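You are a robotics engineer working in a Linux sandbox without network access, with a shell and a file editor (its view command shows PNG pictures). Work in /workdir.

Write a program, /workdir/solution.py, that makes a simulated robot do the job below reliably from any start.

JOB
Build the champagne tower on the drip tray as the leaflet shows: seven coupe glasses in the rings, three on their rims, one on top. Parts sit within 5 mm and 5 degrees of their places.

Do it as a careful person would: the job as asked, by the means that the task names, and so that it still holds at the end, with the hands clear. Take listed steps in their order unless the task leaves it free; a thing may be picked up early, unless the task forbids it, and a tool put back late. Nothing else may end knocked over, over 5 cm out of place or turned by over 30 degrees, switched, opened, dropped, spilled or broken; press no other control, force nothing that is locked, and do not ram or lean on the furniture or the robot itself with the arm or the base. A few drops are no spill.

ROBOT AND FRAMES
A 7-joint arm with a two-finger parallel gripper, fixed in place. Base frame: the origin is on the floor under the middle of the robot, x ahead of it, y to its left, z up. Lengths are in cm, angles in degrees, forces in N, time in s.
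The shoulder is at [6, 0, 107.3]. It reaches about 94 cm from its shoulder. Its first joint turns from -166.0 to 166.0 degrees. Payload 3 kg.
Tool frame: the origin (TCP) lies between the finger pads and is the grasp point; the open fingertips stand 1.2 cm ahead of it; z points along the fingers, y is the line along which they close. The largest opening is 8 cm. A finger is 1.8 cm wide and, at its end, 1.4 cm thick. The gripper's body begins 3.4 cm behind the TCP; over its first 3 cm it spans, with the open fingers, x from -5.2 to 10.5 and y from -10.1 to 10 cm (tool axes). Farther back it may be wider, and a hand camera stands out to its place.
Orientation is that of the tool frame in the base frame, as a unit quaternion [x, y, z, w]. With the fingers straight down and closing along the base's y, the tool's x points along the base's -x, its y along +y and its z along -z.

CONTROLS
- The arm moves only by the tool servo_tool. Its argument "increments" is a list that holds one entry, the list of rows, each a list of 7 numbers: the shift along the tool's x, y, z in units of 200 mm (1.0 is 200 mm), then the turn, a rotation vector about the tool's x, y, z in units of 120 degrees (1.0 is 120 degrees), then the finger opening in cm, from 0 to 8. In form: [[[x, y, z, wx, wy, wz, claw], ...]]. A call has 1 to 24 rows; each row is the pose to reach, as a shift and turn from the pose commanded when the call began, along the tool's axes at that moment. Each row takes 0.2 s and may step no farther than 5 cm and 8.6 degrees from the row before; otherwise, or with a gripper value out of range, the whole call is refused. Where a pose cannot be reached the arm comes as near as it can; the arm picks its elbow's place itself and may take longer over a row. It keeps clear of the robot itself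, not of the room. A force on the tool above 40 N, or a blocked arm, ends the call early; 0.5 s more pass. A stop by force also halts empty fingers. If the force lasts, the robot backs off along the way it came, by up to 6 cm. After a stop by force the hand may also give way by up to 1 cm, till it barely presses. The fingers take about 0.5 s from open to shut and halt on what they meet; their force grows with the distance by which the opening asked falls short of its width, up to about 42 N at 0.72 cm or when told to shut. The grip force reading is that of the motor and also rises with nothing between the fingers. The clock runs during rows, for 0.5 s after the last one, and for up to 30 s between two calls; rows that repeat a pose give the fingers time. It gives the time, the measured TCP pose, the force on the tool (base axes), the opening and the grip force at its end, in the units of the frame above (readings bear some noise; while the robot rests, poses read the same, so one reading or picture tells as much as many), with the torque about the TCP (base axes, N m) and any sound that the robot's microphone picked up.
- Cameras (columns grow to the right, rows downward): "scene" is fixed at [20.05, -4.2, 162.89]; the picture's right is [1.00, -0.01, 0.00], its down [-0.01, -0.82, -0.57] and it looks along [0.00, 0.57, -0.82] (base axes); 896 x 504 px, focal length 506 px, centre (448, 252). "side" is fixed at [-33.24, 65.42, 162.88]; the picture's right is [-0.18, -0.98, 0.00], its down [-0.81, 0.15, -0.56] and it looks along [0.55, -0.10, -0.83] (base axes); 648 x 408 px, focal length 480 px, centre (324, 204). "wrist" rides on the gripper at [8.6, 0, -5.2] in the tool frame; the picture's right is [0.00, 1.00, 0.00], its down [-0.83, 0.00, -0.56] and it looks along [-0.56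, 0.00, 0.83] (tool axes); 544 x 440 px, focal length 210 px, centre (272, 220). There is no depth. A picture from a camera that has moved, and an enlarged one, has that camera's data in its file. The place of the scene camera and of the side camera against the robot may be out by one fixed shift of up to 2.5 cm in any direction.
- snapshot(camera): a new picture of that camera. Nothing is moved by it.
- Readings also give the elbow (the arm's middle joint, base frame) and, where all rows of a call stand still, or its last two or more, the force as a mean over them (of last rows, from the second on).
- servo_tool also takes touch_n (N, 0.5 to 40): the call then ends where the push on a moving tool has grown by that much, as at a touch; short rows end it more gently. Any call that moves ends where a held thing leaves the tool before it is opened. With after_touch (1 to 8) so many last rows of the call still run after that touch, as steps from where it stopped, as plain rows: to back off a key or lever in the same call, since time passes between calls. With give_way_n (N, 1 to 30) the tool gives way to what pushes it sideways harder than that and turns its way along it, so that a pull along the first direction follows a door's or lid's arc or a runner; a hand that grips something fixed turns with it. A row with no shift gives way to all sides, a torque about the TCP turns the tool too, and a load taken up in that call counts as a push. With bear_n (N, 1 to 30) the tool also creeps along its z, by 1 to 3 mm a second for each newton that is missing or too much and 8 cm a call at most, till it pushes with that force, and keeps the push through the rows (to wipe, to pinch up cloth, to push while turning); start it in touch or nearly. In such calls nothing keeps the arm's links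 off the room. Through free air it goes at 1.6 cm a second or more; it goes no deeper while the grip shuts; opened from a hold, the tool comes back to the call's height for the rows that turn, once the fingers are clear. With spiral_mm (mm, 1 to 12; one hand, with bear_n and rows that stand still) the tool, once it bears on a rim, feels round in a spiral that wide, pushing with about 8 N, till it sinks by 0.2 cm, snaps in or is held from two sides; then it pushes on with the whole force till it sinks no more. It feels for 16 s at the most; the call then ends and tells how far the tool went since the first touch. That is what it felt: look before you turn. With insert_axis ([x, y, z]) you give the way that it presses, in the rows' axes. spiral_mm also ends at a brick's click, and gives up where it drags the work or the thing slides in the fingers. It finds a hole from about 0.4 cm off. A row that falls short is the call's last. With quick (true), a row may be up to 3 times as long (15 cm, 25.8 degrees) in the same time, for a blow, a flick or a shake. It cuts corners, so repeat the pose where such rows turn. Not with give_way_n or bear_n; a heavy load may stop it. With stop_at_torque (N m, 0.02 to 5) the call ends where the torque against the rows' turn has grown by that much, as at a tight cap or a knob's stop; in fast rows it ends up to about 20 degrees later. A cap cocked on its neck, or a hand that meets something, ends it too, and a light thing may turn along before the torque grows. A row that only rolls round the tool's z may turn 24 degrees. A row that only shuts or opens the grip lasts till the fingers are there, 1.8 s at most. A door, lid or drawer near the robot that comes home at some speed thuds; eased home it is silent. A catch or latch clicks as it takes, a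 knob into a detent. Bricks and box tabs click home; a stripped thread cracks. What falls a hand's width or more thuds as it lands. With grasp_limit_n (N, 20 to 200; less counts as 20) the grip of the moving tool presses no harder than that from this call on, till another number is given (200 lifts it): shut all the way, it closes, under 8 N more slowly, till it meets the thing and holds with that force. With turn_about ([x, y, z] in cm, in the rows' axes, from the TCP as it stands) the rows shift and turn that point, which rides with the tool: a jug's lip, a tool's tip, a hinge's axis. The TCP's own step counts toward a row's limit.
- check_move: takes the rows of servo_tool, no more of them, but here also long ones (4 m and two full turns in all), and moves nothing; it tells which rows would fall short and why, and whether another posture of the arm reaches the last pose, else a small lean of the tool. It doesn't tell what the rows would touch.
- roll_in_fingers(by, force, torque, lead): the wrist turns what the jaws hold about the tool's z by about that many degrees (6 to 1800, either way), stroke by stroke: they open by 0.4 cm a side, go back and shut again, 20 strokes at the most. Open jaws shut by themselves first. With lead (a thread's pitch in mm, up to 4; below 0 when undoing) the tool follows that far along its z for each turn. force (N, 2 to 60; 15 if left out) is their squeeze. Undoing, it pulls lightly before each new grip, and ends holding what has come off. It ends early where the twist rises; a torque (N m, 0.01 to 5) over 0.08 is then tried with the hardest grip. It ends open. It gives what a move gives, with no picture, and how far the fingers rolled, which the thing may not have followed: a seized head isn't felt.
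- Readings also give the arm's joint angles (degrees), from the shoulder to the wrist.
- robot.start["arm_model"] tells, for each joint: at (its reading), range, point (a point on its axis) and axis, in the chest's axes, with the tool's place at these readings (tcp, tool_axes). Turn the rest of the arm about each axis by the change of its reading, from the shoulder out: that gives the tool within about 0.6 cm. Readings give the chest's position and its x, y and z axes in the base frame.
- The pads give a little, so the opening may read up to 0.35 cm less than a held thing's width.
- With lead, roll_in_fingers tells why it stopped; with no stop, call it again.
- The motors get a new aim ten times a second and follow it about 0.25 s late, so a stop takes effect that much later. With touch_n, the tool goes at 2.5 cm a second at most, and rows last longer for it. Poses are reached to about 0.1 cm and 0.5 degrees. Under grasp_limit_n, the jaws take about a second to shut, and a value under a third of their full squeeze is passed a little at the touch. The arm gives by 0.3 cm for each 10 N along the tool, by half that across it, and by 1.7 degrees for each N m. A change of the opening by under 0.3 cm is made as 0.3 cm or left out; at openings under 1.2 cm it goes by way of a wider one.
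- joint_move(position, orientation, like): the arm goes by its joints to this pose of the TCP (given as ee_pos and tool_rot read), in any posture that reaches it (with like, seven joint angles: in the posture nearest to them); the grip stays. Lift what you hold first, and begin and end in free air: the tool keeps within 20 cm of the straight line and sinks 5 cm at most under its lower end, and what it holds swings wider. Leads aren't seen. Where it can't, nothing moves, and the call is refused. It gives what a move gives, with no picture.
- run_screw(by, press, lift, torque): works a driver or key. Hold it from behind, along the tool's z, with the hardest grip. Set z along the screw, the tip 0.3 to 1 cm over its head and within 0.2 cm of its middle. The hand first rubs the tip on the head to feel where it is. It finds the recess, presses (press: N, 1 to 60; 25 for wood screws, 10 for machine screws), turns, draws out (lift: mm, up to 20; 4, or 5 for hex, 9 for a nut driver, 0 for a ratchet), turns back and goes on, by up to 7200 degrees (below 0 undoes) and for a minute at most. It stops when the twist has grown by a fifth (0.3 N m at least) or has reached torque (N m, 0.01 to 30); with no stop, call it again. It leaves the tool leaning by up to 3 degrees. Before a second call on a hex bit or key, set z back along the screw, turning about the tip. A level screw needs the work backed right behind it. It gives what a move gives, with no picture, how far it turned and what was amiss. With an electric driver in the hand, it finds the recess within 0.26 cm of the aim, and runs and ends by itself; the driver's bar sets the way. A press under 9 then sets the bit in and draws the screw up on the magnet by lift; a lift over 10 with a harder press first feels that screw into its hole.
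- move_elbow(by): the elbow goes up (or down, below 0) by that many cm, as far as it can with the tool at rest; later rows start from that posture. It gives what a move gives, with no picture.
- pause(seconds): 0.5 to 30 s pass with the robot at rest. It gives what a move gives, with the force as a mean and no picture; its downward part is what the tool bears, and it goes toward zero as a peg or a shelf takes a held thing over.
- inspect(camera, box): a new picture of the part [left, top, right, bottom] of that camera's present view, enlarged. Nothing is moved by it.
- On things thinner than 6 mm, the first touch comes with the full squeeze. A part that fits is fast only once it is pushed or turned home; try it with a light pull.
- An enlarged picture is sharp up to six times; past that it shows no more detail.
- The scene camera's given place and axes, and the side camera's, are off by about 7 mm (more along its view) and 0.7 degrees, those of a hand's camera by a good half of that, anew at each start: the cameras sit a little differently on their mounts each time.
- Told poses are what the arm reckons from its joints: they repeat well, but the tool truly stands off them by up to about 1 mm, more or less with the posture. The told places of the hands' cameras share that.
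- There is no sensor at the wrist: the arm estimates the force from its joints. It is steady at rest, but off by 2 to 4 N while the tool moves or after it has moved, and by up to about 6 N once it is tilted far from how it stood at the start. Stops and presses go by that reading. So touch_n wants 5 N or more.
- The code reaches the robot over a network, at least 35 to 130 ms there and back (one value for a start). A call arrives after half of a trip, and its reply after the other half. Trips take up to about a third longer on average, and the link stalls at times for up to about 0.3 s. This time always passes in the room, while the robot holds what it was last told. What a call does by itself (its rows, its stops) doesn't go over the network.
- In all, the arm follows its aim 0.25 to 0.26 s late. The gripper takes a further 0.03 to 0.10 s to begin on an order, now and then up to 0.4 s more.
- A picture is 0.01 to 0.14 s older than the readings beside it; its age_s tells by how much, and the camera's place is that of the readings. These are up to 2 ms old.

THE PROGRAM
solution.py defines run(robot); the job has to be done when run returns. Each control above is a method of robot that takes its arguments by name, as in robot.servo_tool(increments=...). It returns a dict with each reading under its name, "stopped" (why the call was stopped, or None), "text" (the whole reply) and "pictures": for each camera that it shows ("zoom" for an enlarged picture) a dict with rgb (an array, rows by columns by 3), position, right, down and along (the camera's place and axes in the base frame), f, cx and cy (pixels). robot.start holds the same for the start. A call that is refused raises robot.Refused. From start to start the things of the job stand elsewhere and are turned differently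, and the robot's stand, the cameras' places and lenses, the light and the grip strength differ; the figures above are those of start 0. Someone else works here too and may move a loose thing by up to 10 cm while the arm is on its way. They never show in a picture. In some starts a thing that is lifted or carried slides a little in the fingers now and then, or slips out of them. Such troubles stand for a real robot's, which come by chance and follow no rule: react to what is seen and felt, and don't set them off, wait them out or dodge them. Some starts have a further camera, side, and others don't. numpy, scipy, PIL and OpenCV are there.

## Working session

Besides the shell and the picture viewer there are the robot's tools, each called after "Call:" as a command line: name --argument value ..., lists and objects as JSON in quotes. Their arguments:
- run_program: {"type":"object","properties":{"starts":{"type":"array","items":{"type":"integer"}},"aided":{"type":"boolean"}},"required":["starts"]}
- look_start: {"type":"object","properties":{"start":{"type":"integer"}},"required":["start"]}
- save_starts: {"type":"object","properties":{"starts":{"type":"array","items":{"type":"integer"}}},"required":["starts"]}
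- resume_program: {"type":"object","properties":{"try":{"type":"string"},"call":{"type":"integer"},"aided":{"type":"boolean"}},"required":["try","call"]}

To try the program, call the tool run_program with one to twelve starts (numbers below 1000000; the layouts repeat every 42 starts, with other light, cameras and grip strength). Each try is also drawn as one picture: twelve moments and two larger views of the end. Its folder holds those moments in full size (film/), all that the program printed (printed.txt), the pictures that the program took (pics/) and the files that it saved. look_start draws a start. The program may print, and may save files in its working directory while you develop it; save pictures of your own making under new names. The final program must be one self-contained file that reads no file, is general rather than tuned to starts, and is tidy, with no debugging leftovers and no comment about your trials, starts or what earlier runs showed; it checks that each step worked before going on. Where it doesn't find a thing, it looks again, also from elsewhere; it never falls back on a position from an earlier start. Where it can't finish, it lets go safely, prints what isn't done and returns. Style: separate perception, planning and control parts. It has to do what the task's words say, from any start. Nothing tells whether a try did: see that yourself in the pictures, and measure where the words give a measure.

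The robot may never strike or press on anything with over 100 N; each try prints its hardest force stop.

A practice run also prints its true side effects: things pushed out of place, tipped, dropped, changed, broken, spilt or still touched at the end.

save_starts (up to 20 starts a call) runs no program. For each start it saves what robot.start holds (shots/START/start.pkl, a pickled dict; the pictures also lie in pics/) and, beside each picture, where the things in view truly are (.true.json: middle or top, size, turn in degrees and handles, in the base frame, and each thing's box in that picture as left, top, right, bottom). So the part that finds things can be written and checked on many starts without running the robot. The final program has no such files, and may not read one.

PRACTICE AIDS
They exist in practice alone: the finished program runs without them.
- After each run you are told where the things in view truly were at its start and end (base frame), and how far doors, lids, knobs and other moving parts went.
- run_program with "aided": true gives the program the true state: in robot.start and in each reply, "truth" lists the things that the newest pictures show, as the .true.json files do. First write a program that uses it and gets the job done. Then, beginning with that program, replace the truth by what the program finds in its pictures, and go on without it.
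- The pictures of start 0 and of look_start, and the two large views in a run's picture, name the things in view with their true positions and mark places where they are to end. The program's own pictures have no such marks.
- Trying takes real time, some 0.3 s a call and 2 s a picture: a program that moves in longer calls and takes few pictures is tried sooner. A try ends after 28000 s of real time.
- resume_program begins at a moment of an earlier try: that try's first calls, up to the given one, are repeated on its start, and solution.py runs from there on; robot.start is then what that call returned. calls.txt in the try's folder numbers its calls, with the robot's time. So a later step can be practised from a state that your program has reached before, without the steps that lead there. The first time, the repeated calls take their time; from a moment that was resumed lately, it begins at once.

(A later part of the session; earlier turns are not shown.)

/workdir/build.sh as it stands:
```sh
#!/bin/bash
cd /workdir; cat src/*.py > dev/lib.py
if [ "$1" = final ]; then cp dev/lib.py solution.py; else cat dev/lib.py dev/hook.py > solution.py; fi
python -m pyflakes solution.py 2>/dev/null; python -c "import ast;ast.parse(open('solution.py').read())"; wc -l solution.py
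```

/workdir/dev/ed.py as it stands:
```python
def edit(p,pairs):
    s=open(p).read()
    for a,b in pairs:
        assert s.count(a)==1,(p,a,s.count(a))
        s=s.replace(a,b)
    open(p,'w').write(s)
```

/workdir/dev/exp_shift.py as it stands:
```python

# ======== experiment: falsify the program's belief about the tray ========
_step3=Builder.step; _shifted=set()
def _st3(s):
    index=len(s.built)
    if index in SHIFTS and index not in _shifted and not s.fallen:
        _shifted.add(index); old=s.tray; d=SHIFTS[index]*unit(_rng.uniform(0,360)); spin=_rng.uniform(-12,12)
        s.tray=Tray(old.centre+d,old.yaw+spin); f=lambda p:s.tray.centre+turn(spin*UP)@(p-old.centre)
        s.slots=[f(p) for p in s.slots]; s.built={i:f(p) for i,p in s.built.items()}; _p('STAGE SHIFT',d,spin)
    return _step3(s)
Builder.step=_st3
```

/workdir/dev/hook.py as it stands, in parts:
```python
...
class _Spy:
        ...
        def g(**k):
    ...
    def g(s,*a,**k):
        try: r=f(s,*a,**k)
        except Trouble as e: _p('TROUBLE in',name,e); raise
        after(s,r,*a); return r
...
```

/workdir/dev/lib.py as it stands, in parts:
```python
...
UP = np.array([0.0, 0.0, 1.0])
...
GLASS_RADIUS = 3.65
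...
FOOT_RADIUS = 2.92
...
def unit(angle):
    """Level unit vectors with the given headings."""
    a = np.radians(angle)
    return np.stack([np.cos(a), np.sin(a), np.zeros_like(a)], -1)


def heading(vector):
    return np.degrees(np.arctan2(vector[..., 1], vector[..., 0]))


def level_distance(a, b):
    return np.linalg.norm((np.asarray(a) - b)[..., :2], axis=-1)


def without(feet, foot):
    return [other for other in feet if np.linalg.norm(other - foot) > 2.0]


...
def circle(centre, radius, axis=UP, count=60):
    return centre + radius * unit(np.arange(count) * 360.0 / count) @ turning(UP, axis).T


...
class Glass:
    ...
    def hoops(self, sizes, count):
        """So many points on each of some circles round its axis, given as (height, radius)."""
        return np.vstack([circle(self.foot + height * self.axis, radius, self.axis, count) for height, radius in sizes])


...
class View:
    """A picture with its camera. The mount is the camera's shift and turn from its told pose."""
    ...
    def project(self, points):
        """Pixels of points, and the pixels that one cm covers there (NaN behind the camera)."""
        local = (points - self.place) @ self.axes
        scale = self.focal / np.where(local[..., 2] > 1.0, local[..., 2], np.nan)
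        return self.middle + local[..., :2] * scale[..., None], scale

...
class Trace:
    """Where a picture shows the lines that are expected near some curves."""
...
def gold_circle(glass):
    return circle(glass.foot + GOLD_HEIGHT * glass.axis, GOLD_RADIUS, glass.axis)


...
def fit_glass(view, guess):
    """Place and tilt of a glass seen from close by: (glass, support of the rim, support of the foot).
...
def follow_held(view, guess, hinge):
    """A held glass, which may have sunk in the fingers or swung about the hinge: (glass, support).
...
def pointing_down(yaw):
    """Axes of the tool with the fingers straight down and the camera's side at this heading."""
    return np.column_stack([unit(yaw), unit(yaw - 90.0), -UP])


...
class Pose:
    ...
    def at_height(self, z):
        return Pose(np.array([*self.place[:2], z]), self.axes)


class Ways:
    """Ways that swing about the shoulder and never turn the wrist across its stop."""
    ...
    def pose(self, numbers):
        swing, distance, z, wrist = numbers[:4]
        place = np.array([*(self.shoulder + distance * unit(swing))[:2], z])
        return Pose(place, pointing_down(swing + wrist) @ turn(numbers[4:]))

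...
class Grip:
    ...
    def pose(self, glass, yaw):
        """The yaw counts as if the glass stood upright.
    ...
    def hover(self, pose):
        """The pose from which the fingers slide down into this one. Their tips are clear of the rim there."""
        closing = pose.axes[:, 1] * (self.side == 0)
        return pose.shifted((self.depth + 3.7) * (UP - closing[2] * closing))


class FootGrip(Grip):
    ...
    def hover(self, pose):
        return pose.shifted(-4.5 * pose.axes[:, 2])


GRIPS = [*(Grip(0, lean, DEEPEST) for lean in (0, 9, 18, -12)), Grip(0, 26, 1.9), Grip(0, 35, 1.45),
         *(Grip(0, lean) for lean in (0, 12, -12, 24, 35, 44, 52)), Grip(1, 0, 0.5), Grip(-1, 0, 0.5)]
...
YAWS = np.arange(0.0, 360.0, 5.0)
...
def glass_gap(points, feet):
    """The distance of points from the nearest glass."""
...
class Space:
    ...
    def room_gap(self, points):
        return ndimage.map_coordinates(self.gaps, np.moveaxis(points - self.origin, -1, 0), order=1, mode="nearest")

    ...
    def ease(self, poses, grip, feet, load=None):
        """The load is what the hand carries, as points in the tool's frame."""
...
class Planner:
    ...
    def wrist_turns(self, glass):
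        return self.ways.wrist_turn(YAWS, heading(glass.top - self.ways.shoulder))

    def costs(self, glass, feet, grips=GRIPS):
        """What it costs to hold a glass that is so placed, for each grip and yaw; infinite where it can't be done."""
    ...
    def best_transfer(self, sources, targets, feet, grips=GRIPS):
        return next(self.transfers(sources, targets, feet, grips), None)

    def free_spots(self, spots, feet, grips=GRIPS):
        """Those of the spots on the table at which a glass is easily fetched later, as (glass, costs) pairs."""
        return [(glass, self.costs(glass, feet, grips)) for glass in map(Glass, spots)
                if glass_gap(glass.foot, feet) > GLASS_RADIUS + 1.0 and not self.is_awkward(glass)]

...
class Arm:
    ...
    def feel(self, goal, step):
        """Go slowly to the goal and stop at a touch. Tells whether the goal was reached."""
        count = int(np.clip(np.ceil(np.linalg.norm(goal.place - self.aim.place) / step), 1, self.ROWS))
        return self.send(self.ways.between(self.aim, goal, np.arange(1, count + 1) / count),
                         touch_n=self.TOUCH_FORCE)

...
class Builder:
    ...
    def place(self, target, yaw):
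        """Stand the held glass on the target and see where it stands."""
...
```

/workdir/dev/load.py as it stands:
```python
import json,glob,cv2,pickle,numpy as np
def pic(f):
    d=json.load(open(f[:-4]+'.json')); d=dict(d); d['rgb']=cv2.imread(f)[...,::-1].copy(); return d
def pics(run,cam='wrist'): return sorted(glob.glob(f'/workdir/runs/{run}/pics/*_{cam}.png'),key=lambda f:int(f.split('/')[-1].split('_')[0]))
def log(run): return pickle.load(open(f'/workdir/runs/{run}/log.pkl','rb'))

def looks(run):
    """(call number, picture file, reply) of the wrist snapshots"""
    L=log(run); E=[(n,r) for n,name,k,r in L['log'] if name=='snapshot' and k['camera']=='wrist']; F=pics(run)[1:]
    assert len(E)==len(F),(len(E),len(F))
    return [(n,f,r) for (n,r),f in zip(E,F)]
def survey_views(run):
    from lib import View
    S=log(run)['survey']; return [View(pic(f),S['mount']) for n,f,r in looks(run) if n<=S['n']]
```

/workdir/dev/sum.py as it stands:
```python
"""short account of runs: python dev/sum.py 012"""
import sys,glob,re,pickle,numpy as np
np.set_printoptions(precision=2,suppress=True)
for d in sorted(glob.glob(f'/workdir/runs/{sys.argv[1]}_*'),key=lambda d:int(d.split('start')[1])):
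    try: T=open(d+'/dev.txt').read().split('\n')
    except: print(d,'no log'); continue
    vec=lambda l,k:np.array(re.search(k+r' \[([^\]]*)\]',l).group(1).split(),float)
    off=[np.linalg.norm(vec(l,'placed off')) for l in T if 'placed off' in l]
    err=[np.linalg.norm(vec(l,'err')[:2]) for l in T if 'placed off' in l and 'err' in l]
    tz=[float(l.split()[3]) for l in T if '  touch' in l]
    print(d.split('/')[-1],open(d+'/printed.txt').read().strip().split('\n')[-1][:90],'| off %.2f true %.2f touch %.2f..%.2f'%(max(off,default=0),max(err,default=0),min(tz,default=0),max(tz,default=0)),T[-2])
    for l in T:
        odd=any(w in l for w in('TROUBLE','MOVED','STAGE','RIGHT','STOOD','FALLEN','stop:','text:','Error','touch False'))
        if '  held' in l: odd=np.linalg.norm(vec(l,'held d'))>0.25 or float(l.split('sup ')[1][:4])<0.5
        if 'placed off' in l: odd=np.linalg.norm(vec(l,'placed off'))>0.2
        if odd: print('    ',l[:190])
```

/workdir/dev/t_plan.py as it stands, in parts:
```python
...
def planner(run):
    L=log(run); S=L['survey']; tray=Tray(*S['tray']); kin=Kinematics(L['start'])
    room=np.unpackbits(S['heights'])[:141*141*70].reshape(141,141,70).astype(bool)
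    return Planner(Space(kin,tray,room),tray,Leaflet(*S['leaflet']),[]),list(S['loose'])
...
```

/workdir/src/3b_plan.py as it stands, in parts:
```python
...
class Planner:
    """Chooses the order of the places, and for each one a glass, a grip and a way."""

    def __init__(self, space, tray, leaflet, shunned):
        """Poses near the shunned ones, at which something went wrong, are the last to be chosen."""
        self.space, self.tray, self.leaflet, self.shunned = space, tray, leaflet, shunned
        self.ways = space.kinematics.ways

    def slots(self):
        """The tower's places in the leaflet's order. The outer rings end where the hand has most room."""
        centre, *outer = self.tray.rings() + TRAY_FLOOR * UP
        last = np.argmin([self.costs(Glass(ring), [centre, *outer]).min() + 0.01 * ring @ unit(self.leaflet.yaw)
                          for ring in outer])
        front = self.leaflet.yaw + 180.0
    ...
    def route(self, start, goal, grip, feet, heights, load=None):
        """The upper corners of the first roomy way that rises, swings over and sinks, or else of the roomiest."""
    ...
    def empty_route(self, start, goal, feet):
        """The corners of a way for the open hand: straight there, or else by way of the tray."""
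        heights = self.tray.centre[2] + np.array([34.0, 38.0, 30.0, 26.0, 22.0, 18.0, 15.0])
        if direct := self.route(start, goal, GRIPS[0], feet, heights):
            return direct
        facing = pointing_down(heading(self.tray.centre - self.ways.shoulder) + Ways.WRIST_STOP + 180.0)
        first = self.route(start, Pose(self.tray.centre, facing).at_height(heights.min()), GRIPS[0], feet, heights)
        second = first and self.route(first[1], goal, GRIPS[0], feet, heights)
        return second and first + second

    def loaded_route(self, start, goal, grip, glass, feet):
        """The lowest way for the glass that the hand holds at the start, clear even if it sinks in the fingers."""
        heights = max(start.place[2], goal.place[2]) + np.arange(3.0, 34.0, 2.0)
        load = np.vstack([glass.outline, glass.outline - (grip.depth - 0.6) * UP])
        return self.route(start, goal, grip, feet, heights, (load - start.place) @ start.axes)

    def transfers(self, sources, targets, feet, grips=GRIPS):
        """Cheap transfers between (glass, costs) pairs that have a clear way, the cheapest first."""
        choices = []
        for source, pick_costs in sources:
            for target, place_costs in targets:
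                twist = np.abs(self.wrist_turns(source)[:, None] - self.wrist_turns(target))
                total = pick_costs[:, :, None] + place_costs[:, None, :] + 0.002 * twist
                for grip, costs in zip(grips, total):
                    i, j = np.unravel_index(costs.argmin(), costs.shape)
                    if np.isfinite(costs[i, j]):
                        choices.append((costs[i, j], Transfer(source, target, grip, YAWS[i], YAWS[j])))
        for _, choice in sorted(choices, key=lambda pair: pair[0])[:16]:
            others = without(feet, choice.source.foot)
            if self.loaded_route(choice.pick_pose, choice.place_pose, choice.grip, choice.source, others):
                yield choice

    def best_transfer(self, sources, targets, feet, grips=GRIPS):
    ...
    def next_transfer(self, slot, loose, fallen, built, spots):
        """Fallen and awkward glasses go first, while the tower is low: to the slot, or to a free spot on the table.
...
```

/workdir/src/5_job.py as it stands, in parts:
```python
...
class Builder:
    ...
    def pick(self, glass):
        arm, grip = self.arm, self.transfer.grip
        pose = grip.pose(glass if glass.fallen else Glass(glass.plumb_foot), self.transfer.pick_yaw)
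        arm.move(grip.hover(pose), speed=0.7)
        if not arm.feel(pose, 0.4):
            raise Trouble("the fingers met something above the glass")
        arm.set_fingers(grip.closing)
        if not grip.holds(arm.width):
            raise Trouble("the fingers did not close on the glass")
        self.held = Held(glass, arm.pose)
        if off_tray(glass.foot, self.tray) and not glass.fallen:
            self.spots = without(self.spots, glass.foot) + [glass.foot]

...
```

```bash
cd /workdir; cat > dev/t_held5.py <<'E'
import sys; sys.path.insert(0,'/workdir/dev')
from lib import *; from load import *
np.set_printoptions(precision=2,suppress=True,linewidth=200)
D=[o for o in pickle.load(open('/workdir/dev/held_set.pkl','rb')) if o['kind']=='held' and o['tilt']<3 and o['grip']==(0,-12,2.2)]
out=[]
for o in D:
    v=View(pic(o['file']),o['mount']); g=Glass(o['centre']-4.4*UP); h=o['axes'][:,1]
    r=fit_glass(v,g); f,s=follow_held(v,g,h); print(o['run'],o['n'],'%.2f %.2f'%r[1:],'%.2f'%s,f.foot-g.foot,Trace(v,v.gold,gold_circle(g),0.5,15).found.sum(),o['line'][:90])
    if r[1]<0.6:
        im=cv2.resize(v.rgb.astype(np.uint8),None,fx=2,fy=2,interpolation=cv2.INTER_CUBIC)
        for c,col in((gold_circle(f),(255,0,0)),(circle(f.foot,FOOT_RADIUS,f.axis),(0,0,255))):
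            for p in v.project(c)[0][::2]: cv2.circle(im,tuple(int(x) for x in p*2),1,col,-1)
        out.append(im[300:800,250:850])
cv2.imwrite('/workdir/v/held47.png',np.hstack(out)[...,::-1])
E
python dev/t_held5.py
```

```text
033_start3 305 0.65 0.46 0.56 [ 0.05 -0.01 -0.09] 53 [305]   held d [ 0.15 -0.05 -0.08] tilt 0.2 sup 0.65 err [ 0.06 -0.03 -0.09] tilt 0 w 6.84
033_start3 308 0.70 0.56 0.63 [ 0.15 -0.02 -0.15] 53 [308]   held d [ 0.04  0.   -0.05] tilt 0.4 sup 0.72 err [ 0.14 -0.04 -0.15] tilt 0 w 6.84
033_start49 300 0.00 0.00 0.70 [ 0.09  0.15 -0.28] 19 [300]   held d [ 0.03  0.12 -0.02] tilt 0.4 sup 0.57 err [ 0.11  0.17 -0.29] tilt 0 w 6.95
033_start49 303 0.00 0.00 0.71 [-0.01  0.18 -0.28] 18 [303]   held d [ 0.02 -0.03  0.01] tilt 0.2 sup 0.57 err [ 0.07  0.18 -0.3 ] tilt 0 w 6.95
033_start81 374 0.68 0.73 0.70 [ 0.09  0.01 -0.04] 45 [374]   held d [ 0.15  0.08 -0.06] tilt 0.2 sup 0.70 err [ 0.1   0.   -0.04] tilt 0 w 6.99
033_start81 377 0.72 0.72 0.72 [0.14 0.06 0.02] 50 [377]   held d [ 0.03  0.04 -0.  ] tilt 0.3 sup 0.72 err [0.14 0.05 0.02] tilt 0 w 6.99
034_start47 79 0.72 0.93 0.83 [0.02 0.02 0.08] 55 [79]   held d [ 0.01  0.08 -0.06] tilt 0.3 sup 0.75 err [0.02 0.02 0.07] tilt 0 w 6.9
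034_start47 82 0.95 0.91 0.93 [0.02 0.05 0.05] 58 [82]   held d [-0.01  0.02 -0.02] tilt 0.3 sup 1.00 err [0.01 0.07 0.05] tilt 1 w 6.9
034_start47 100 0.80 0.79 0.80 [ 0.07  0.07 -0.02] 57 [100]   held d [ 0.09  0.07 -0.1 ] tilt 0.6 sup 0.80 err [ 0.05  0.07 -0.03] tilt 0 w 6.97
034_start47 103 0.88 0.78 0.83 [0.08 0.01 0.  ] 57 [103]   held d [-0.04 -0.11  0.02] tilt 0.6 sup 0.90 err [ 0.07 -0.02 -0.01] tilt 0 w 6.97
035_start47 79 0.90 0.94 0.92 [-0.01  0.07  0.  ] 58 [79]   held d [-0.05  0.08 -0.06] tilt 0.3 sup 0.90 err [-0.    0.09 -0.  ] tilt 0 w 6.9
035_start47 81 0.50 0.99 0.75 [-0.01  0.11  0.03] 47 [81]   held d [ 0.32 -2.34 -0.45] tilt 15.0 sup 0.62 err [ 0.13 -1.05 -0.6 ] tilt 0 w 6.9
035_start47 181 0.97 0.97 0.97 [-0.12 -0.07  0.02] 57 [181]   held d [-0.08  0.09 -0.04] tilt 0.5 sup 0.90 err [-0.08 -0.03  0.01] tilt 0 w 6.95
035_start47 184 0.93 0.95 0.94 [-0.08  0.02  0.03] 58 [184]   held d [ 0.02 -0.06  0.01] tilt 0.7 sup 0.88 err [-0.08  0.02  0.02] tilt 0 w 6.95
035_start55 79 0.88 0.92 0.90 [0.13 0.12 0.04] 54 [79]   held d [ 0.08  0.1  -0.07] tilt 0.5 sup 0.88 err [0.1  0.05 0.05] tilt 0 w 6.81
035_start55 81 0.93 0.75 0.84 [0.04 0.12 0.04] 53 [81]   held d [-0.03  0.05 -0.04] tilt 0.4 sup 0.93 err [0.07 0.09 0.04] tilt 0 w 6.81
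035_start55 84 0.85 0.92 0.89 [ 0.06  0.08 -0.03] 58 [84]   held d [-0.01 -0.05  0.03] tilt 0.4 sup 0.88 err [ 0.05  0.06 -0.03] tilt 0 w 6.81
035_start55 179 0.85 0.93 0.89 [-0.02  0.07  0.04] 55 [179]   held d [-0.06  0.04 -0.04] tilt 0.5 sup 0.85 err [0.03 0.07 0.05] tilt 0 w 6.81
035_start55 182 0.78 0.87 0.82 [-0.06  0.02  0.07] 55 [182]   held d [ 0.01  0.02 -0.  ] tilt 0.5 sup 0.75 err [-0.02  0.03  0.07] tilt 0 w 6.81
```

View /workdir/v/held47.png

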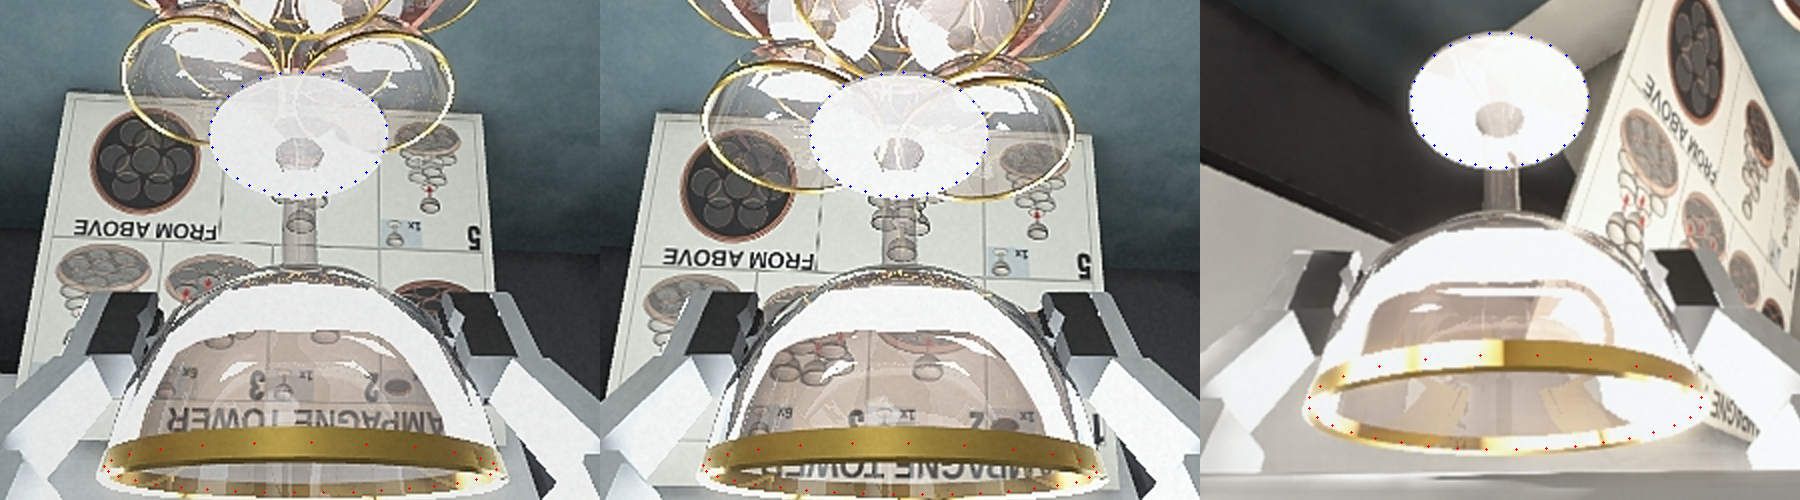

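```bash
cd /workdir; python - <<'E'
import glob,json,numpy as np
F=[]
for f in glob.glob('runs/*/pics/000_wrist.json')+glob.glob('shots/*/pics/*wrist.json'):
    try: d=json.load(open(f)); F.append((d['f'],d['cy'],f.split('/')[1]))
    except Exception as e: pass
F.sort(); print(len(F),F[:3],F[-8:])
E
python dev/sum.py 033 | grep -v "^     .*\(PLAN\|MOVED\)" | cut -c1-170
```

```text
136 [(210.4, 220.0, '0'), (210.4, 220.0, '002_start1'), (210.4, 220.0, '004_start4')] [(210.4, 220.0, '38'), (210.4, 220.0, '39'), (210.4, 220.0, '4'), (210.4, 220.0, '5'), (210.4, 220.0, '6'), (210.4, 220.0, '7'), (210.4, 220.0, '8'), (210.4, 220.0, '9')]
033_start3 The tower stands. | off 0.21 true 0.20 touch -0.16..0.10 [327] real 552 s
     [314]   placed off [-0.2  -0.06  0.  ] 0.0 target err [0.19 0.06 0.02] tilt 0
033_start32 The tower stands. | off 0.15 true 0.26 touch -0.11..0.09 [327] real 558 s
     [108]   held d [ 0.12 -0.07 -1.74] tilt 0.4 sup 0.90 err [ 0.19 -0.02  0.2 ] tilt 0 w 7.14
     [203]   held d [ 0.11 -0.06 -0.31] tilt 0.5 sup 0.65 err [ 0.04 -0.06  0.25] tilt 0 w 0.41
033_start49 The tower stands. | off 0.13 true 0.24 touch -0.12..0.03 [320] real 559 s
033_start62 The tower stands. | off 0.16 true 0.18 touch -0.13..0.11 [317] real 542 s
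     [297]   held d [-0.18  0.12 -1.51] tilt 1.8 sup 1.00 err [-0.   -0.06  0.02] tilt 2 w 7.2
033_start64 The tower stands. | off 0.15 true 0.12 touch -0.13..0.15 [314] real 562 s
033_start81 The tower stands. | off 0.23 true 0.19 touch -0.12..0.02 [395] real 615 s
     [195] TROUBLE in pick the fingers did not close on the glass
     [383]   placed off [-0.17 -0.16  0.  ] 0.0 target err [0.1  0.08 0.09] tilt 0
```

```bash
cd /workdir; cat dev/t_plan.py; cat dev/why.py | head -40; python - <<'E'
import sys; sys.path.insert(0,'dev')
from load import *
L=log('035_start47')
for n,name,kw,r in L['log']:
    if 390<=n<=398 and 'ee_pos' in r: print(n,name,r['ee_pos'],r['tool_rot'],r['joint angles'])
E
```

```text
import sys; sys.path.insert(0,'/workdir/dev')
from load import *
import lib; from lib import *
def planner(run):
    L=log(run); S=L['survey']; tray=Tray(*S['tray']); kin=Kinematics(L['start'])
    room=np.unpackbits(S['heights'])[:141*141*70].reshape(141,141,70).astype(bool)
    return Planner(Space(kin,tray,room),tray,Leaflet(*S['leaflet']),[]),list(S['loose'])
if __name__=='__main__':
  for run in sys.argv[1:]:
    P,loose=planner(run); slots=P.slots(); built=[]; spots=[]; out=[]
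    while len(built)<11 and len(out)<16:
        T=P.next_transfer(slots[len(built)],loose,[],built,spots)
        if T is None: out.append('FAIL'); break
        e=P.space.ease([T.pick_pose,T.place_pose],T.grip,without(loose+built,T.source.foot)).min()
        loose=without(loose,T.source.foot); spots=without(spots,T.source.foot)+[T.source.foot]
        direct=T.target.foot is slots[len(built)]; (built if direct else loose).append(T.target.foot)
        out.append(('' if direct else 'S')+('p' if T.grip.side else '%d/%.1f'%(T.grip.lean,T.grip.depth) if T.grip.depth<2.15 else 'D%s'%(T.grip.lean or ''))+('(%.2f)'%e if e<0.4 else ''))
    print(run[4:],' '.join(out),flush=True)
import sys; sys.path.insert(0,'dev')
from t_plan import *
def why(P,K,foot,feet):
    S=P.space
    for g in GRIPS:
        poses=[g.pose(foot,y) for y in YAWS]; j,ok=K.inverse(poses); e=S.ease(poses,g.opening,without(feet,foot))
        if not ok.any(): continue
        i=e.argmax(); _,_,pl,ax=K.forward(j[i:i+1]); b,r=S.arm_balls(j[i:i+1])
        H=pl[0]+S.HAND@ax[0].T; Fi=pl[0]+finger_points(8)@ax[0].T
        print(g,ok.sum(),'psi %.0f'%P.wrist_turns(foot)[i],'ease %.2f'%e[i],'j',j[i],'room: hand %.1f fing %.1f'%(S.room_gap(H).min(),S.room_gap(Fi).min()),'at',S.HAND[S.room_gap(H).argmin()],H[S.room_gap(H).argmin()],'balls',S.room_gap(b[0])-r)
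if __name__=='__main__':
    P,loose,K=setup(sys.argv[1]); p=np.array([float(sys.argv[2]),float(sys.argv[3]),loose[0][2]]); why(P,K,p,[])
392 servo_tool [66.21, 21.85, 112.18] [0.95, 0.083, 0.299, -0.027] [13.7, 0.7, 6.2, 122.8, -14.8, 22.6, -158.1]
395 servo_tool [51.47, 32.68, 112.18] [0.929, 0.211, 0.296, -0.068] [23.3, -13.2, 12.3, 138.6, -9.6, 19.6, -161.4]
397 servo_tool [51.5, 32.66, 112.17] [0.929, 0.21, 0.296, -0.068] [23.3, -13.2, 12.2, 138.6, -9.6, 19.6, -161.5]
398 servo_tool [51.48, 32.68, 116.6] [0.929, 0.21, 0.296, -0.068] [22.6, -16.1, 13.1, 134.7, -5.7, 26.3, -164.8]
```

```bash
cd /workdir; cat > dev/t_far.py <<'E'
import sys; sys.path.insert(0,'/workdir/dev')
from t_plan import *
np.set_printoptions(precision=2,suppress=True,linewidth=200)
P,loose=planner('035_start47'); K=P.space.kinematics
loose=[f for f in loose if f[0]<70]; g=Glass(np.array([71.19,46.78,74.08]))
C=P.costs(g,loose)
for grip,c in zip(GRIPS,C):
    if np.isfinite(c).any():
        for i in np.where(np.isfinite(c))[0]:
            p=grip.pose(g,YAWS[i]); h=grip.hover(p)
            zs=np.arange(p.place[2],112,2.)
            print(grip,'psi %.0f'%P.wrist_turns(g)[i],'cost %.2f'%c[i],P.space.ease([p.at_height(z) for z in zs],GRIPS[0],[]))
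E
python dev/t_far.py
```

```text
Grip(side=0, lean=-12, depth=2.2, flex=-90.0) psi 244 cost 11.05 [ 0.    0.    0.   -0.07 -0.12 -0.12 -0.12 -0.12 -0.12 -0.12 -0.12 -0.12 -0.12 -9.   -9.   -9.  ]
Grip(side=0, lean=-12, depth=2.2, flex=-90.0) psi 249 cost 5.58 [ 0.02 -0.05 -0.1  -0.17 -0.22 -0.22 -0.22 -0.22 -0.22 -0.22 -0.22 -0.22 -9.   -9.   -9.   -9.  ]
Grip(side=0, lean=-12, depth=2.2, flex=-90.0) psi 254 cost 2.35 [ 0.07 -0.16 -0.22 -0.22 -0.22 -0.22 -0.22 -0.22 -0.22 -0.22 -0.22 -9.   -9.   -9.   -9.   -9.  ]
Grip(side=0, lean=-12, depth=2.2, flex=-90.0) psi 259 cost 2.28 [ 0.07 -0.2  -0.22 -0.22 -0.22 -0.22 -0.22 -0.22 -0.22 -0.22 -9.   -9.   -9.   -9.   -9.   -9.  ]
Grip(side=0, lean=-12, depth=2.2, flex=-90.0) psi 264 cost 1.93 [ 0.09 -0.22 -0.22 -0.22 -0.22 -0.22 -0.22 -0.22 -9.   -9.   -9.   -9.   -9.   -9.   -9.   -9.  ]
Grip(side=0, lean=-12, depth=0.8, flex=-90.0) psi 244 cost 12.03 [ 0.    0.   -0.06 -0.08 -0.12 -0.12 -0.12 -0.12 -0.12 -0.12 -0.12 -0.12 -9.   -9.   -9.  ]
Grip(side=0, lean=44, depth=0.8, flex=-90.0) psi 74 cost 4.85 [ 0.04  0.05  0.11 -0.03 -0.03 -0.03 -0.03 -0.03 -0.03 -0.03 -0.03 -0.03 -0.03 -0.03 -0.03]
Grip(side=0, lean=44, depth=0.8, flex=-90.0) psi 79 cost 3.46 [ 0.09  0.15  0.03 -0.13 -0.13 -0.13 -0.13 -0.13 -0.13 -0.13 -0.13 -0.13 -0.13 -9.   -9.  ]
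Grip(side=0, lean=52, depth=0.8, flex=-90.0) psi 69 cost 3.39 [0.11 0.11 0.13 0.17 0.17 0.17 0.17 0.17 0.17 0.17 0.17 0.17 0.17 0.17 0.17]
Grip(side=0, lean=52, depth=0.8, flex=-90.0) psi 74 cost 2.35 [0.37 0.37 0.26 0.08 0.08 0.08 0.08 0.08 0.08 0.08 0.08 0.08 0.08 0.08 0.08]
Grip(side=0, lean=52, depth=0.8, flex=-90.0) psi 79 cost 2.69 [ 0.24  0.23  0.11 -0.08 -0.08 -0.08 -0.08 -0.08 -0.08 -0.08 -0.08 -0.08 -0.08 -0.08 -9.  ]
Grip(side=1, lean=0, depth=0.5, flex=-90.0) psi 279 cost 4.72 [0.04 0.04 0.04 0.04 0.04 0.28 0.36 0.54 0.63 0.63 0.63 0.63 0.63 0.63 0.63]
Grip(side=1, lean=0, depth=0.5, flex=-90.0) psi 284 cost 3.64 [0.07 0.08 0.08 0.09 0.1  0.37 0.46 0.51 0.58 0.58 0.58 0.58 0.58 0.58 0.58]
Grip(side=1, lean=0, depth=0.5, flex=-90.0) psi 289 cost 3.34 [0.09 0.09 0.09 0.14 0.2  0.32 0.32 0.38 0.54 0.54 0.54 0.54 0.54 0.54 0.54]
Grip(side=1, lean=0, depth=0.5, flex=-90.0) psi 294 cost 3.05 [0.12 0.12 0.12 0.19 0.19 0.19 0.19 0.27 0.53 0.53 0.53 0.53 0.53 0.53 0.53]
Grip(side=1, lean=0, depth=0.5, flex=-90.0) psi 299 cost 3.30 [0.1  0.1  0.1  0.1  0.1  0.1  0.1  0.19 0.52 0.52 0.52 0.52 0.52 0.52 0.52]
```

```bash
cd /workdir; grep -E "^\[(29[4-9]|3[0-3][0-9])\]" runs/035_start47/dev.txt | cut -c1-200; cat > dev/trace.py <<'E'
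import sys; sys.path.insert(0,'/workdir/dev')
import pickle, numpy as np
L=pickle.load(open(f'/workdir/runs/{sys.argv[1]}/log.pkl','rb')); a,b=map(int,sys.argv[2:4])
for n,name,kw,r in L['log']:
    if a<=n<=b:
        G=[t for t in r.get('truth') or [] if t['name']=='coupe glass']
        if 'ee_pos' in r:
            p=np.array(r['ee_pos'])
            t=min(G,key=lambda t:np.linalg.norm(np.array(t['centre'])-p)) if G else None
            print(n,name[:5],len(kw.get('increments',[[]])[0]), np.round(r['ee_pos'],1), r['grip_width'], r['wrist_force'], t and (t['centre'],t['tilt']), (r.get('stopped') or '')[:40])
        else: print(n,name)
E
python dev/trace.py 035_start47 297 320; python dev/trace.py 035_start55 300 310;  python dev/trace.py 035_start55 390 397
```

```text
[294] FALLEN rough [27.22 61.74 77.78] err [-0.18 -0.16  0.48] tilt 85 -> tilt 84.8 err [0.1  0.03 0.01] tilt 85 sup 76/100 74/100 76/100 76/100 74/100 75/100 76/100 71/100 76/100 76/100 75/100 75/100
[294] tray [39.62 41.74 74.08] 15.1 mount [-0.26  0.45 -0.28 -0.03  0.16  0.25] leaflet [45.44 60.33 74.08] 40.0 8 loose 2 built
[294] PLAN 2 RIGHT up roll 18 Grip(side=0, lean=65, depth=0.8, flex=28.0) [31.88 61.73 76.92] r67 -> [17.98 73.9  74.08] psi [107.  80.] ease [0.15 0.89]
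[301]   crept [2.27 0.55] [87.4, 45.7, -9.1, 87.4, -17.5, 62.4, 88.5] err [-4.12  1.79  5.2 ] tilt 85
[302]   confirm 100/80 [-0.09 -0.06  0.02]
[302]   see [0. 0. 0.] tilt 84.8 err [0.1  0.03 0.01] tilt 85
[305]   grip 7.2 18.9 [87.3, 48.1, -9.1, 89.8, -18.0, 58.1, 90.1]
[311] move_elbow [57.9, 55.4, 16.2, 72.3, 36.6, 68.6, 65.5]
[313] move_elbow [58.4, 59.5, 13.9, 70.5, 57.6, 71.1, 55.7]
[314]   crept [2.85 0.45] [58.4, 60.7, 14.0, 69.8, 57.5, 70.8, 55.3] err [ 2.93 -1.07  3.7 ] tilt 30
[319] move_elbow [57.0, 51.8, 15.2, 73.8, 56.5, 72.8, 60.4]
[320]   crept [2.95 0.41] [56.3, 47.0, 15.9, 74.3, 56.1, 74.8, 64.4] err [ 5.95 -2.14 20.29] tilt 5
[330] TROUBLE in set_down the glass is not where it was put
297 servo 17 [ 23.2  63.6 108.1] 8.0 [0.2, -0.2, 0.5] ([27.4, 61.9, 77.3], 85) 
298 snapshot
299 servo 8 [23.3 63.6 99.6] 8.0 [1.9, -0.8, 0.2] ([27.4, 61.9, 77.3], 85) 
300 servo 8 [23.2 63.6 91. ] 8.0 [0.6, 0.1, 1.7] ([27.4, 61.9, 77.3], 85) 
301 servo 8 [23.3 63.7 82.5] 8.0 [1.1, -1.9, 1.7] ([27.4, 61.9, 77.3], 85) 
302 snapshot
303 servo 2 [23.3 63.7 82.5] 8.0 [1.0, -1.8, 1.7] ([27.4, 61.9, 77.3], 85) 
304 servo 11 [23.3 62.4 78.4] 8.0 [0.5, 1.2, 1.0] ([27.4, 61.9, 77.3], 85) 
305 servo 3 [23.2 62.4 78.4] 7.2 [1.4, -1.0, 0.6] ([27.4, 61.8, 77.2], 85) 
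306 servo 7 [23.3 62.3 85.9] 7.18 [1.1, 1.1, -0.7] ([24.9, 60.9, 81.1], 29) 
307 servo 9 [22.5 64.6 85.8] 7.18 [1.0, -1.1, -0.6] ([22.5, 63.5, 80.8], 14) 
308 servo 9 [21.7 67.  85.8] 7.18 [0.1, -0.2, 0.4] ([20.2, 66.3, 80.9], 13) 
309 servo 9 [20.8 69.1 85.9] 7.18 [-0.1, -1.3, -0.2] ([18.0, 69.2, 81.5], 27) 
310 servo 9 [19.8 71.4 85.9] 7.18 [-1.1, -1.4, -0.4] ([16.2, 72.3, 82.3], 39) 
311 move_ 0 [19.8 71.4 85.9] 7.18 [-1.2, -1.4, -0.5] ([16.2, 72.2, 82.3], 39) 
312 servo 9 [18.6 73.7 85.8] 7.18 [-1.8, -4.2, 1.6] ([15.6, 74.8, 82.2], 32) 
313 move_ 0 [18.7 73.6 85.8] 7.18 [-2.1, -2.2, -0.4] ([15.7, 74.7, 82.1], 30) 
314 servo 4 [18.6 73.6 84.8] 7.18 [-1.2, -0.7, 1.9] ([15.7, 74.7, 81.1], 30) 
315 servo 24 [18.8 73.7 82.9] 7.18 [-0.6, -2.0, 2.7] ([15.8, 74.8, 79.2], 30) stopped in row 21: the force on the tool
316 servo 3 [18.7 73.7 82.9] 8.0 [-0.9, -0.4, 1.5] ([12.8, 75.8, 78.6], 5) 
317 servo 6 [18.7 73.7 87.4] 8.0 [-1.1, -0.5, 1.2] ([12.8, 75.8, 78.6], 5) 
318 servo 6 [18.7 73.6 93.2] 8.0 [-1.4, -0.7, -0.3] ([12.8, 75.8, 78.6], 5) 
319 move_ 0 [18.7 73.6 93.2] 8.0 [-1.4, -0.8, -0.3] ([12.8, 75.8, 78.6], 5) 
320 servo 6 [18.8 73.7 98.9] 8.0 [-1.2, -2.2, 1.6] ([12.8, 75.8, 78.6], 5) 
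300 servo 4 [  4.3  65.3 108.1] 7.99 [-1.1, -0.2, 0.7] ([-2.5, 59.4, 78.4], 0) 
301 servo 11 [  4.9  66.7 108.1] 7.99 [0.1, 1.4, -0.1] ([9.1, 64.9, 77.3], 85) 
302 snapshot
303 servo 8 [ 4.9 66.6 99.6] 7.99 [1.8, 0.0, 1.6] ([9.1, 64.9, 77.3], 85) 
304 servo 8 [ 4.9 66.6 91. ] 7.99 [-1.0, 1.3, 0.6] ([9.1, 64.9, 77.3], 85) 
305 servo 8 [ 4.9 66.6 82.4] 7.99 [-0.2, 1.3, 1.7] ([9.1, 64.9, 77.3], 85) 
306 snapshot
307 servo 2 [ 4.9 66.6 82.5] 7.99 [-0.2, 1.2, 1.6] ([9.1, 64.9, 77.3], 85) 
308 servo 11 [ 4.9 65.5 78.7] 7.99 [-1.9, 2.5, 1.1] ([9.1, 64.9, 77.3], 85) stopped in row 11: the force on the tool
309 servo 3 [ 4.9 65.4 78.8] 7.99 [-2.3, 1.8, 1.0] ([9.1, 64.9, 77.3], 85) 
310 servo 6 [ 4.9 66.8 82.8] 7.99 [0.6, 0.1, -1.2] ([9.1, 64.9, 77.3], 85) 
390 snapshot
391 servo 8 [ 5.  66.6 99.5] 7.99 [-0.4, -0.1, 0.3] ([9.1, 64.9, 77.3], 85) 
392 servo 8 [ 4.9 66.6 90.9] 7.99 [-2.5, -0.7, -0.4] ([9.1, 64.9, 77.3], 85) 
393 servo 8 [ 4.9 66.6 82.3] 7.99 [0.7, 1.1, 0.3] ([9.1, 64.9, 77.3], 85) 
394 snapshot
395 servo 2 [ 4.9 66.6 82.3] 7.99 [0.5, 1.2, 0.3] ([9.1, 64.9, 77.3], 85) 
396 servo 11 [ 4.9 65.5 78.7] 7.99 [-0.3, 1.3, 1.4] ([9.1, 64.9, 77.3], 85) stopped in row 11: the force on the tool
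397 servo 3 [ 4.9 65.5 78.7] 7.99 [-0.6, 1.5, 1.3] ([9.1, 64.9, 77.3], 85) 
```

```bash
cd /workdir; python - <<'E'
import sys; sys.path.insert(0,'dev')
from ed import edit
edit('src/3b_plan.py',[
('''        self.ways = space.kinematics.ways

    def slots(self):''','''        self.ways = space.kinematics.ways
        facing = pointing_down(heading(tray.centre - self.ways.shoulder) + Ways.WRIST_STOP + 180.0)
        self.over_tray = Pose(tray.centre + min(self.EMPTY_HEIGHTS) * UP, facing)

    def slots(self):'''),
('''    """Chooses the order of the places, and for each one a glass, a grip and a way."""

''','''    """Chooses the order of the places, and for each one a glass, a grip and a way."""

    EMPTY_HEIGHTS = np.array([34.0, 38.0, 30.0, 26.0, 22.0, 18.0, 15.0])    # for the open hand, the best first

'''),
('''        heights = self.tray.centre[2] + np.array([34.0, 38.0, 30.0, 26.0, 22.0, 18.0, 15.0])
''','''        heights = self.tray.centre[2] + self.EMPTY_HEIGHTS
'''),
('''        facing = pointing_down(heading(self.tray.centre - self.ways.shoulder) + Ways.WRIST_STOP + 180.0)
        first = self.route(start, Pose(self.tray.centre, facing).at_height(heights.min()), GRIPS[0], feet, heights)
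''','''        first = self.route(start, self.over_tray, GRIPS[0], feet, heights)
'''),
('''        """Cheap transfers between (glass, costs) pairs that have a clear way, the cheapest first."""''',
 '''        """Cheap transfers between (glass, costs) pairs that have clear ways, the cheapest first."""'''),
('''            others = without(feet, choice.source.foot)
            if self.loaded_route(choice.pick_pose, choice.place_pose, choice.grip, choice.source, others):
                yield choice
''','''            others, grip = without(feet, choice.source.foot), choice.grip
            if (self.loaded_route(choice.pick_pose, choice.place_pose, grip, choice.source, others)
                    and self.empty_route(self.over_tray, grip.hover(choice.pick_pose), feet)):
                yield choice
'''),
])
edit('src/5_job.py',[
('''        if not arm.feel(pose, 0.4):
''','''        if not arm.feel(pose, 0.4) and np.linalg.norm(arm.pose.place - pose.place) > 0.4:
''')])
E
./build.sh
cat >> dev/t_far.py <<'E'
built=[P.tray.centre+0.5*UP]; slots=P.slots()
T=P.next_transfer(slots[2],[f for f in loose if f[1]<70 and not 55<f[0]<60]+[g.foot],[],slots[:2],[np.array([58.8,36.24,74.08])]); print(T)
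E
python dev/t_far.py | tail -1
```

```text
1826 solution.py
Transfer(source=Glass(foot=array([71.19, 46.78, 74.08]), axis=array([0., 0., 1.])), target=Glass(foot=array([45.01, 36.35, 74.58]), axis=array([0., 0., 1.])), grip=Grip(side=1, lean=0, depth=0.5, flex=-90.0), pick_yaw=np.float64(330.0), place_yaw=np.float64(340.0))
```

```bash
cd /workdir; cat > dev/t_mover.py <<'E'
import sys; sys.path.insert(0,'/workdir/dev')
from t_plan import *
np.set_printoptions(precision=1,suppress=True,linewidth=200)
for run in sys.argv[1:]:
    rng=np.random.default_rng(int(run.split('start')[1]))
    P,loose=planner(run); slots=P.slots(); built=[]; spots=[]; out=[]; tried=0; fails=[]
    while len(built)<11 and len(out)<16:
        slot=slots[len(built)]
        T=P.next_transfer(slot,loose,[],built,spots)
        if T is None: out.append('FAIL'); break
        rest=without(loose,T.source.foot)
        for k in range(3):
            for _ in range(40):
                f=T.source.foot+rng.uniform(5,10)*unit(rng.uniform(0,360))
                pts=Glass(f).hoops([(4.5,3.0),(8.8,3.65)],12)
                if glass_gap(f,rest+built)>GLASS_RADIUS+0.5 and level_distance(f,P.tray.centre)>16.3 and P.space.room_gap(pts).min()>0.7 and (f-P.tray.centre)@unit(P.leaflet.yaw)>-20: break
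            else: continue
            tried+=1; feet=rest+built+[f]; g=Glass(f); src=[(g,P.costs(g,feet))]
            if np.isfinite(src[0][1]).any() and (P.best_transfer(src,[(Glass(slot),P.costs(Glass(slot),feet))],feet) or P.best_transfer(src,P.free_spots(spots,feet),feet)): continue
            alone=P.costs(g,[]).min()
            fails.append('   step %d r%.0f->r%.0f right/back %s alone %.1f'%(len(built),level_distance(T.source.foot,P.ways.shoulder),level_distance(f,P.ways.shoulder),np.array([(f-P.tray.centre)@unit(P.leaflet.yaw-90),(f-P.tray.centre)@unit(P.leaflet.yaw)]),alone))
        e=P.space.ease([T.pick_pose,T.place_pose],T.grip,without(loose+built,T.source.foot)).min()
        loose=rest; spots=without(spots,T.source.foot)+[T.source.foot]
        direct=T.target.foot is slot; (built if direct else loose).append(T.target.foot)
        out.append(('' if direct else 'S')+('p' if T.grip.side else '%d/%.1f'%(T.grip.lean,T.grip.depth) if T.grip.depth<2.15 else 'D%s'%(T.grip.lean or '')))
    print(run[4:],' '.join(out),'| moved',tried,'fails',len(fails),*['\n'+f for f in fails],flush=True)
E
(cat dev/layouts.txt | OMP_NUM_THREADS=1 xargs -P2 -n3 python dev/t_mover.py > /tmp/mover.txt 2>&1 &) ; sleep 570; cat /tmp/mover.txt
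```

```text
start47 D D D D D D p D D D D-12 | moved 33 fails 0
start43 26/1.9 D D D D D p D D D D | moved 33 fails 2 
   step 0 r85->r90 right/back [-26.2  28.5] alone inf 
   step 0 r85->r93 right/back [-34.9  27.7] alone inf
start44 D18 D9 D D D D p D D D D | moved 33 fails 0
start6 D-12 p 26/1.9 D D D p D D D D | moved 33 fails 1 
   step 0 r68->r73 right/back [28.3 30.3] alone 1.9
start49 D18 26/1.9 D D D D p D D D D-12 | moved 33 fails 2 
   step 1 r85->r88 right/back [-26.8  16.3] alone 1.4 
   step 1 r85->r90 right/back [-40.5   7.5] alone inf
start3 D9 D 35/0.8 D D D p D D D-12 D9 | moved 33 fails 0
start50 24/0.8 D D D D D p D D D D-12 | moved 33 fails 2 
   step 10 r78->r86 right/back [-37.   23.9] alone inf 
   step 10 r78->r85 right/back [-40.2  21.8] alone inf
start53 D18 D-12 D D D D p D D D D | moved 33 fails 0
start9 D9 D9 D9 26/1.9 D D p D D D D | moved 33 fails 1 
   step 3 r86->r92 right/back [-33.2  22.3] alone inf
start54 D18 D18 D D D D p D D D D | moved 33 fails 0
start52 D18 D D D D D p D D D D | moved 33 fails 0
start55 D-12 D D D D D p D D D D | moved 32 fails 0
start59 D-12 D D D D D p D D D D | moved 33 fails 0
start56 D-12 D D D D D p D D D D | moved 33 fails 3 
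   step 0 r83->r90 right/back [-39.9  25.2] alone inf 
   step 1 r76->r84 right/back [38.1 21.6] alone 1.5 
   step 2 r67->r65 right/back [35.3  0.8] alone inf
start60 D18 26/1.9 D D D D p D D D D | moved 33 fails 2 
   step 1 r86->r94 right/back [-34.6  22.1] alone inf 
   step 1 r86->r92 right/back [-30.1  22.4] alone inf
start15 D18 D18 35/1.4 D D D p D D D D | moved 33 fails 2 
   step 2 r89->r91 right/back [-32.7  21.6] alone 2.2 
   step 2 r89->r93 right/back [-34.8  23.3] alone inf
start61 D18 D D D D D p D D D D-12 | moved 33 fails 0
start58 D9 p D D D D p D D D D18 | moved 33 fails 0
start64 D9 26/1.9 D D D D p D D D D | moved 33 fails 2 
   step 1 r86->r88 right/back [-28.5  18.5] alone 2.1 
   step 1 r86->r90 right/back [-27.6  21.2] alone inf
start67 D18 D D D D D p D D D D9 | moved 33 fails 0
```

```bash
cd /workdir; python - <<'E'
import glob,re,numpy as np
seen=set()
for d in sorted(glob.glob('runs/0*')):
    try: T=open(d+'/dev.txt').read().split('\n')
    except: continue
    plan=None
    for i,l in enumerate(T):
        if 'PLAN' in l: plan=l
        if 'MOVED' in l or 'did not close' in l:
            nxt=[x for x in T[i+1:] if 'PLAN' in x][:1]
            f=lambda p:re.search(r'PLAN (\d+).*?\[([^\]]*)\] r(\d+)',p).groups() if p and re.search(r'PLAN (\d+).*?\[([^\]]*)\] r(\d+)',p) else None
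            print(d[5:],l[:30],f(plan),'->',f(nxt[0]) if nxt else None)
E
sleep 300; tail -n +38 /tmp/mover.txt
```

```text
011_start4 [74]   see MOVED ('1', '67.25 -6.42 74.05', '62') -> ('1', ' 66.14 -11.75  74.05', '61')
012_start4 [56]   see MOVED ('0', '91.04  8.19 74.08', '85') -> ('0', '37.07 37.21 74.08', '48')
013_start3 [281]   see MOVED ('3', '28.   36.31 74.04', '42') -> ('3', '46.8  31.88 74.04', '52')
014_start32 [179]   see MOVED ('5', '54.7  40.47 74.3 ', '63') -> ('5', '29.43 39.6  74.3 ', '46')
014_start37 [176]   see MOVED ('5', '36.46 23.39 73.99', '38') -> ('5', '42.55 25.76 73.99', '45')
017_start53 [73]   see MOVED ('0', '22.57 78.12 74.04', '80') -> ('0', '22.23 24.47 74.04', '29')
017_start54 [75]   see MOVED ('0', '18.55 28.13 74.13', '31') -> ('0', '31.46 14.2  74.13', '29')
017_start55 [239]   see MOVED ('8', '50.21 40.55 74.12', '60') -> ('8', '55.86 38.13 74.12', '63')
023_start60 [72]   see MOVED ('0', '64.18 37.86 74.06', '69') -> ('0', '23.18 84.49 74.06', '86')
024_start61 [80]   see MOVED ('0', '34.16 -8.32 73.99', '29') -> ('0', ' 60.05 -18.56  73.99', '57')
025_start62 [213]   see MOVED ('3', '38.21 22.65 74.02', '39') -> ('3', '67.18 -4.25 74.02', '61')
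026_start67 [78]   see MOVED ('0', '34.21  2.79 73.99', '28') -> ('0', '36.08  8.81 73.99', '31')
026_start71 [134] TROUBLE in pick the fing ('3', '17.52 44.21 74.03', '46') -> ('3', '29.12 31.76 74.03', '39')
026_start72 [72]   see MOVED ('0', '22.32 79.13 74.08', '81') -> ('0', '76.44 40.65 74.08', '81')
026_start73 [114]   see MOVED ('2', '18.38 34.49 74.1 ', '37') -> ('2', '17.59 42.61 74.1 ', '44')
026_start73 [117]   see MOVED ('2', '17.59 42.61 74.1 ', '44') -> ('2', '17.48 43.72 74.1 ', '45')
027_start64 [92]   see MOVED ('1', '67.66 40.14 73.99', '74') -> ('1', '75.03 40.88 73.99', '80')
027_start75 [113]   see MOVED ('2', ' 1.75 45.26 74.03', '45') -> ('2', '15.7  70.8  74.03', '71')
027_start77 [198] TROUBLE in pick the fing ('6', '70.79 -2.1  73.99', '65') -> ('6', ' 75.46 -10.14  73.99', '70')
027_start80 [274]   see MOVED ('3', '72.14 -1.53 73.94', '66') -> ('3', '50.06 -1.01 73.94', '44')
027_start81 [113]   see MOVED ('2', '17.15 56.59 74.07', '58') -> ('2', '14.14 71.93 74.07', '72')
030_start62 [347]   see MOVED ('9', '37.82 41.86 74.06', '53') -> ('9', '40.34 35.86 74.06', '50')
030_start62 [350]   see MOVED ('9', '40.34 35.86 74.06', '50') -> ('9', '40.79 34.66 74.06', '49')
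033_start49 [113]   see MOVED ('2', '36.45 36.2  73.78', '47') -> ('2', '-5.11 69.84 73.78', '71')
033_start81 [195] TROUBLE in pick the fing ('6', '40.76 19.88 74.09', '40') -> ('6', '26.49 61.25 74.09', '65')
034_start60 [74]   see MOVED ('0', '64.27 37.92 73.97', '70') -> ('0', '23.24 84.54 73.97', '86')
start65 D18 D18 26/1.9 D D D p D D D D | moved 33 fails 0
start68 D18 D-12 D D D D p D D D D | moved 33 fails 0
start24 D18 D18 D D D D p D D D D | moved 33 fails 0
start27 44/0.8 D D D D D p D D D D | moved 33 fails 2 
   step 0 r89->r94 right/back [-31.8  29.2] alone inf 
   step 8 r78->r88 right/back [29.8 33.5] alone inf
start70 D18 D-12 D18 D D D p D D D D9 | moved 33 fails 1 
   step 2 r56->r54 right/back [35.7  4. ] alone inf
start73 D-12 D D D D D p D D D D | moved 33 fails 0
start71 D9 D 26/1.9 D D D p D D D D | moved 33 fails 0
start32 26/1.9 D 35/1.4 D D D p D D D D | moved 33 fails 0
start72 D-12 D18 D D D D p D D D D-12 | moved 33 fails 1 
   step 0 r81->r88 right/back [-42.6   9. ] alone inf
start75 35/1.4 D D D D D p D D D-12 D9 | moved 33 fails 2 
   step 0 r86->r92 right/back [-24.4  28.4] alone inf 
   step 0 r86->r90 right/back [-23.8  27.6] alone inf
start76 D-12 D D18 D D D p D D D D-12 | moved 33 fails 1 
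   step 2 r85->r89 right/back [-30.7  15.4] alone 1.4
start37 D 26/1.9 D18 D D D p D D D D9 | moved 33 fails 0
```

```bash
cd /workdir; while pgrep -f t_mover.py >/dev/null; do sleep 5; done; tail -n +58 /tmp/mover.txt; grep -c FAIL /tmp/mover.txt; ./build.sh && (echo "SEED=1; FULL=True; TIPS=(2,8); SHIFTS={}"; cat dev/exp_tip.py dev/exp_shift.py) >> solution.py
```

```text
   step 1 r83->r91 right/back [-30.7  31.8] alone inf 
   step 1 r83->r92 right/back [-30.9  32.6] alone inf 
   step 2 r84->r90 right/back [30.2 16.8] alone inf 
   step 2 r84->r83 right/back [34.3  5.9] alone 5.8 
   step 2 r84->r89 right/back [32.8 14.5] alone inf
start80 D-12 D 26/1.9 D D D p D D D D | moved 33 fails 4 
   step 1 r68->r64 right/back [36.3  4.3] alone inf 
   step 2 r87->r88 right/back [-37.7  12.7] alone 1.3 
   step 2 r87->r87 right/back [-23.7  20.9] alone 2.7 
   step 2 r87->r91 right/back [-28.4  23.1] alone inf
start78 D9 D-12 D D D D p D D D D | moved 33 fails 1 
   step 1 r81->r85 right/back [-27.9  24.1] alone 3.5
start81 D9 D9 D D D D p D D D D-12 | moved 33 fails 0
0
1826 solution.py
```

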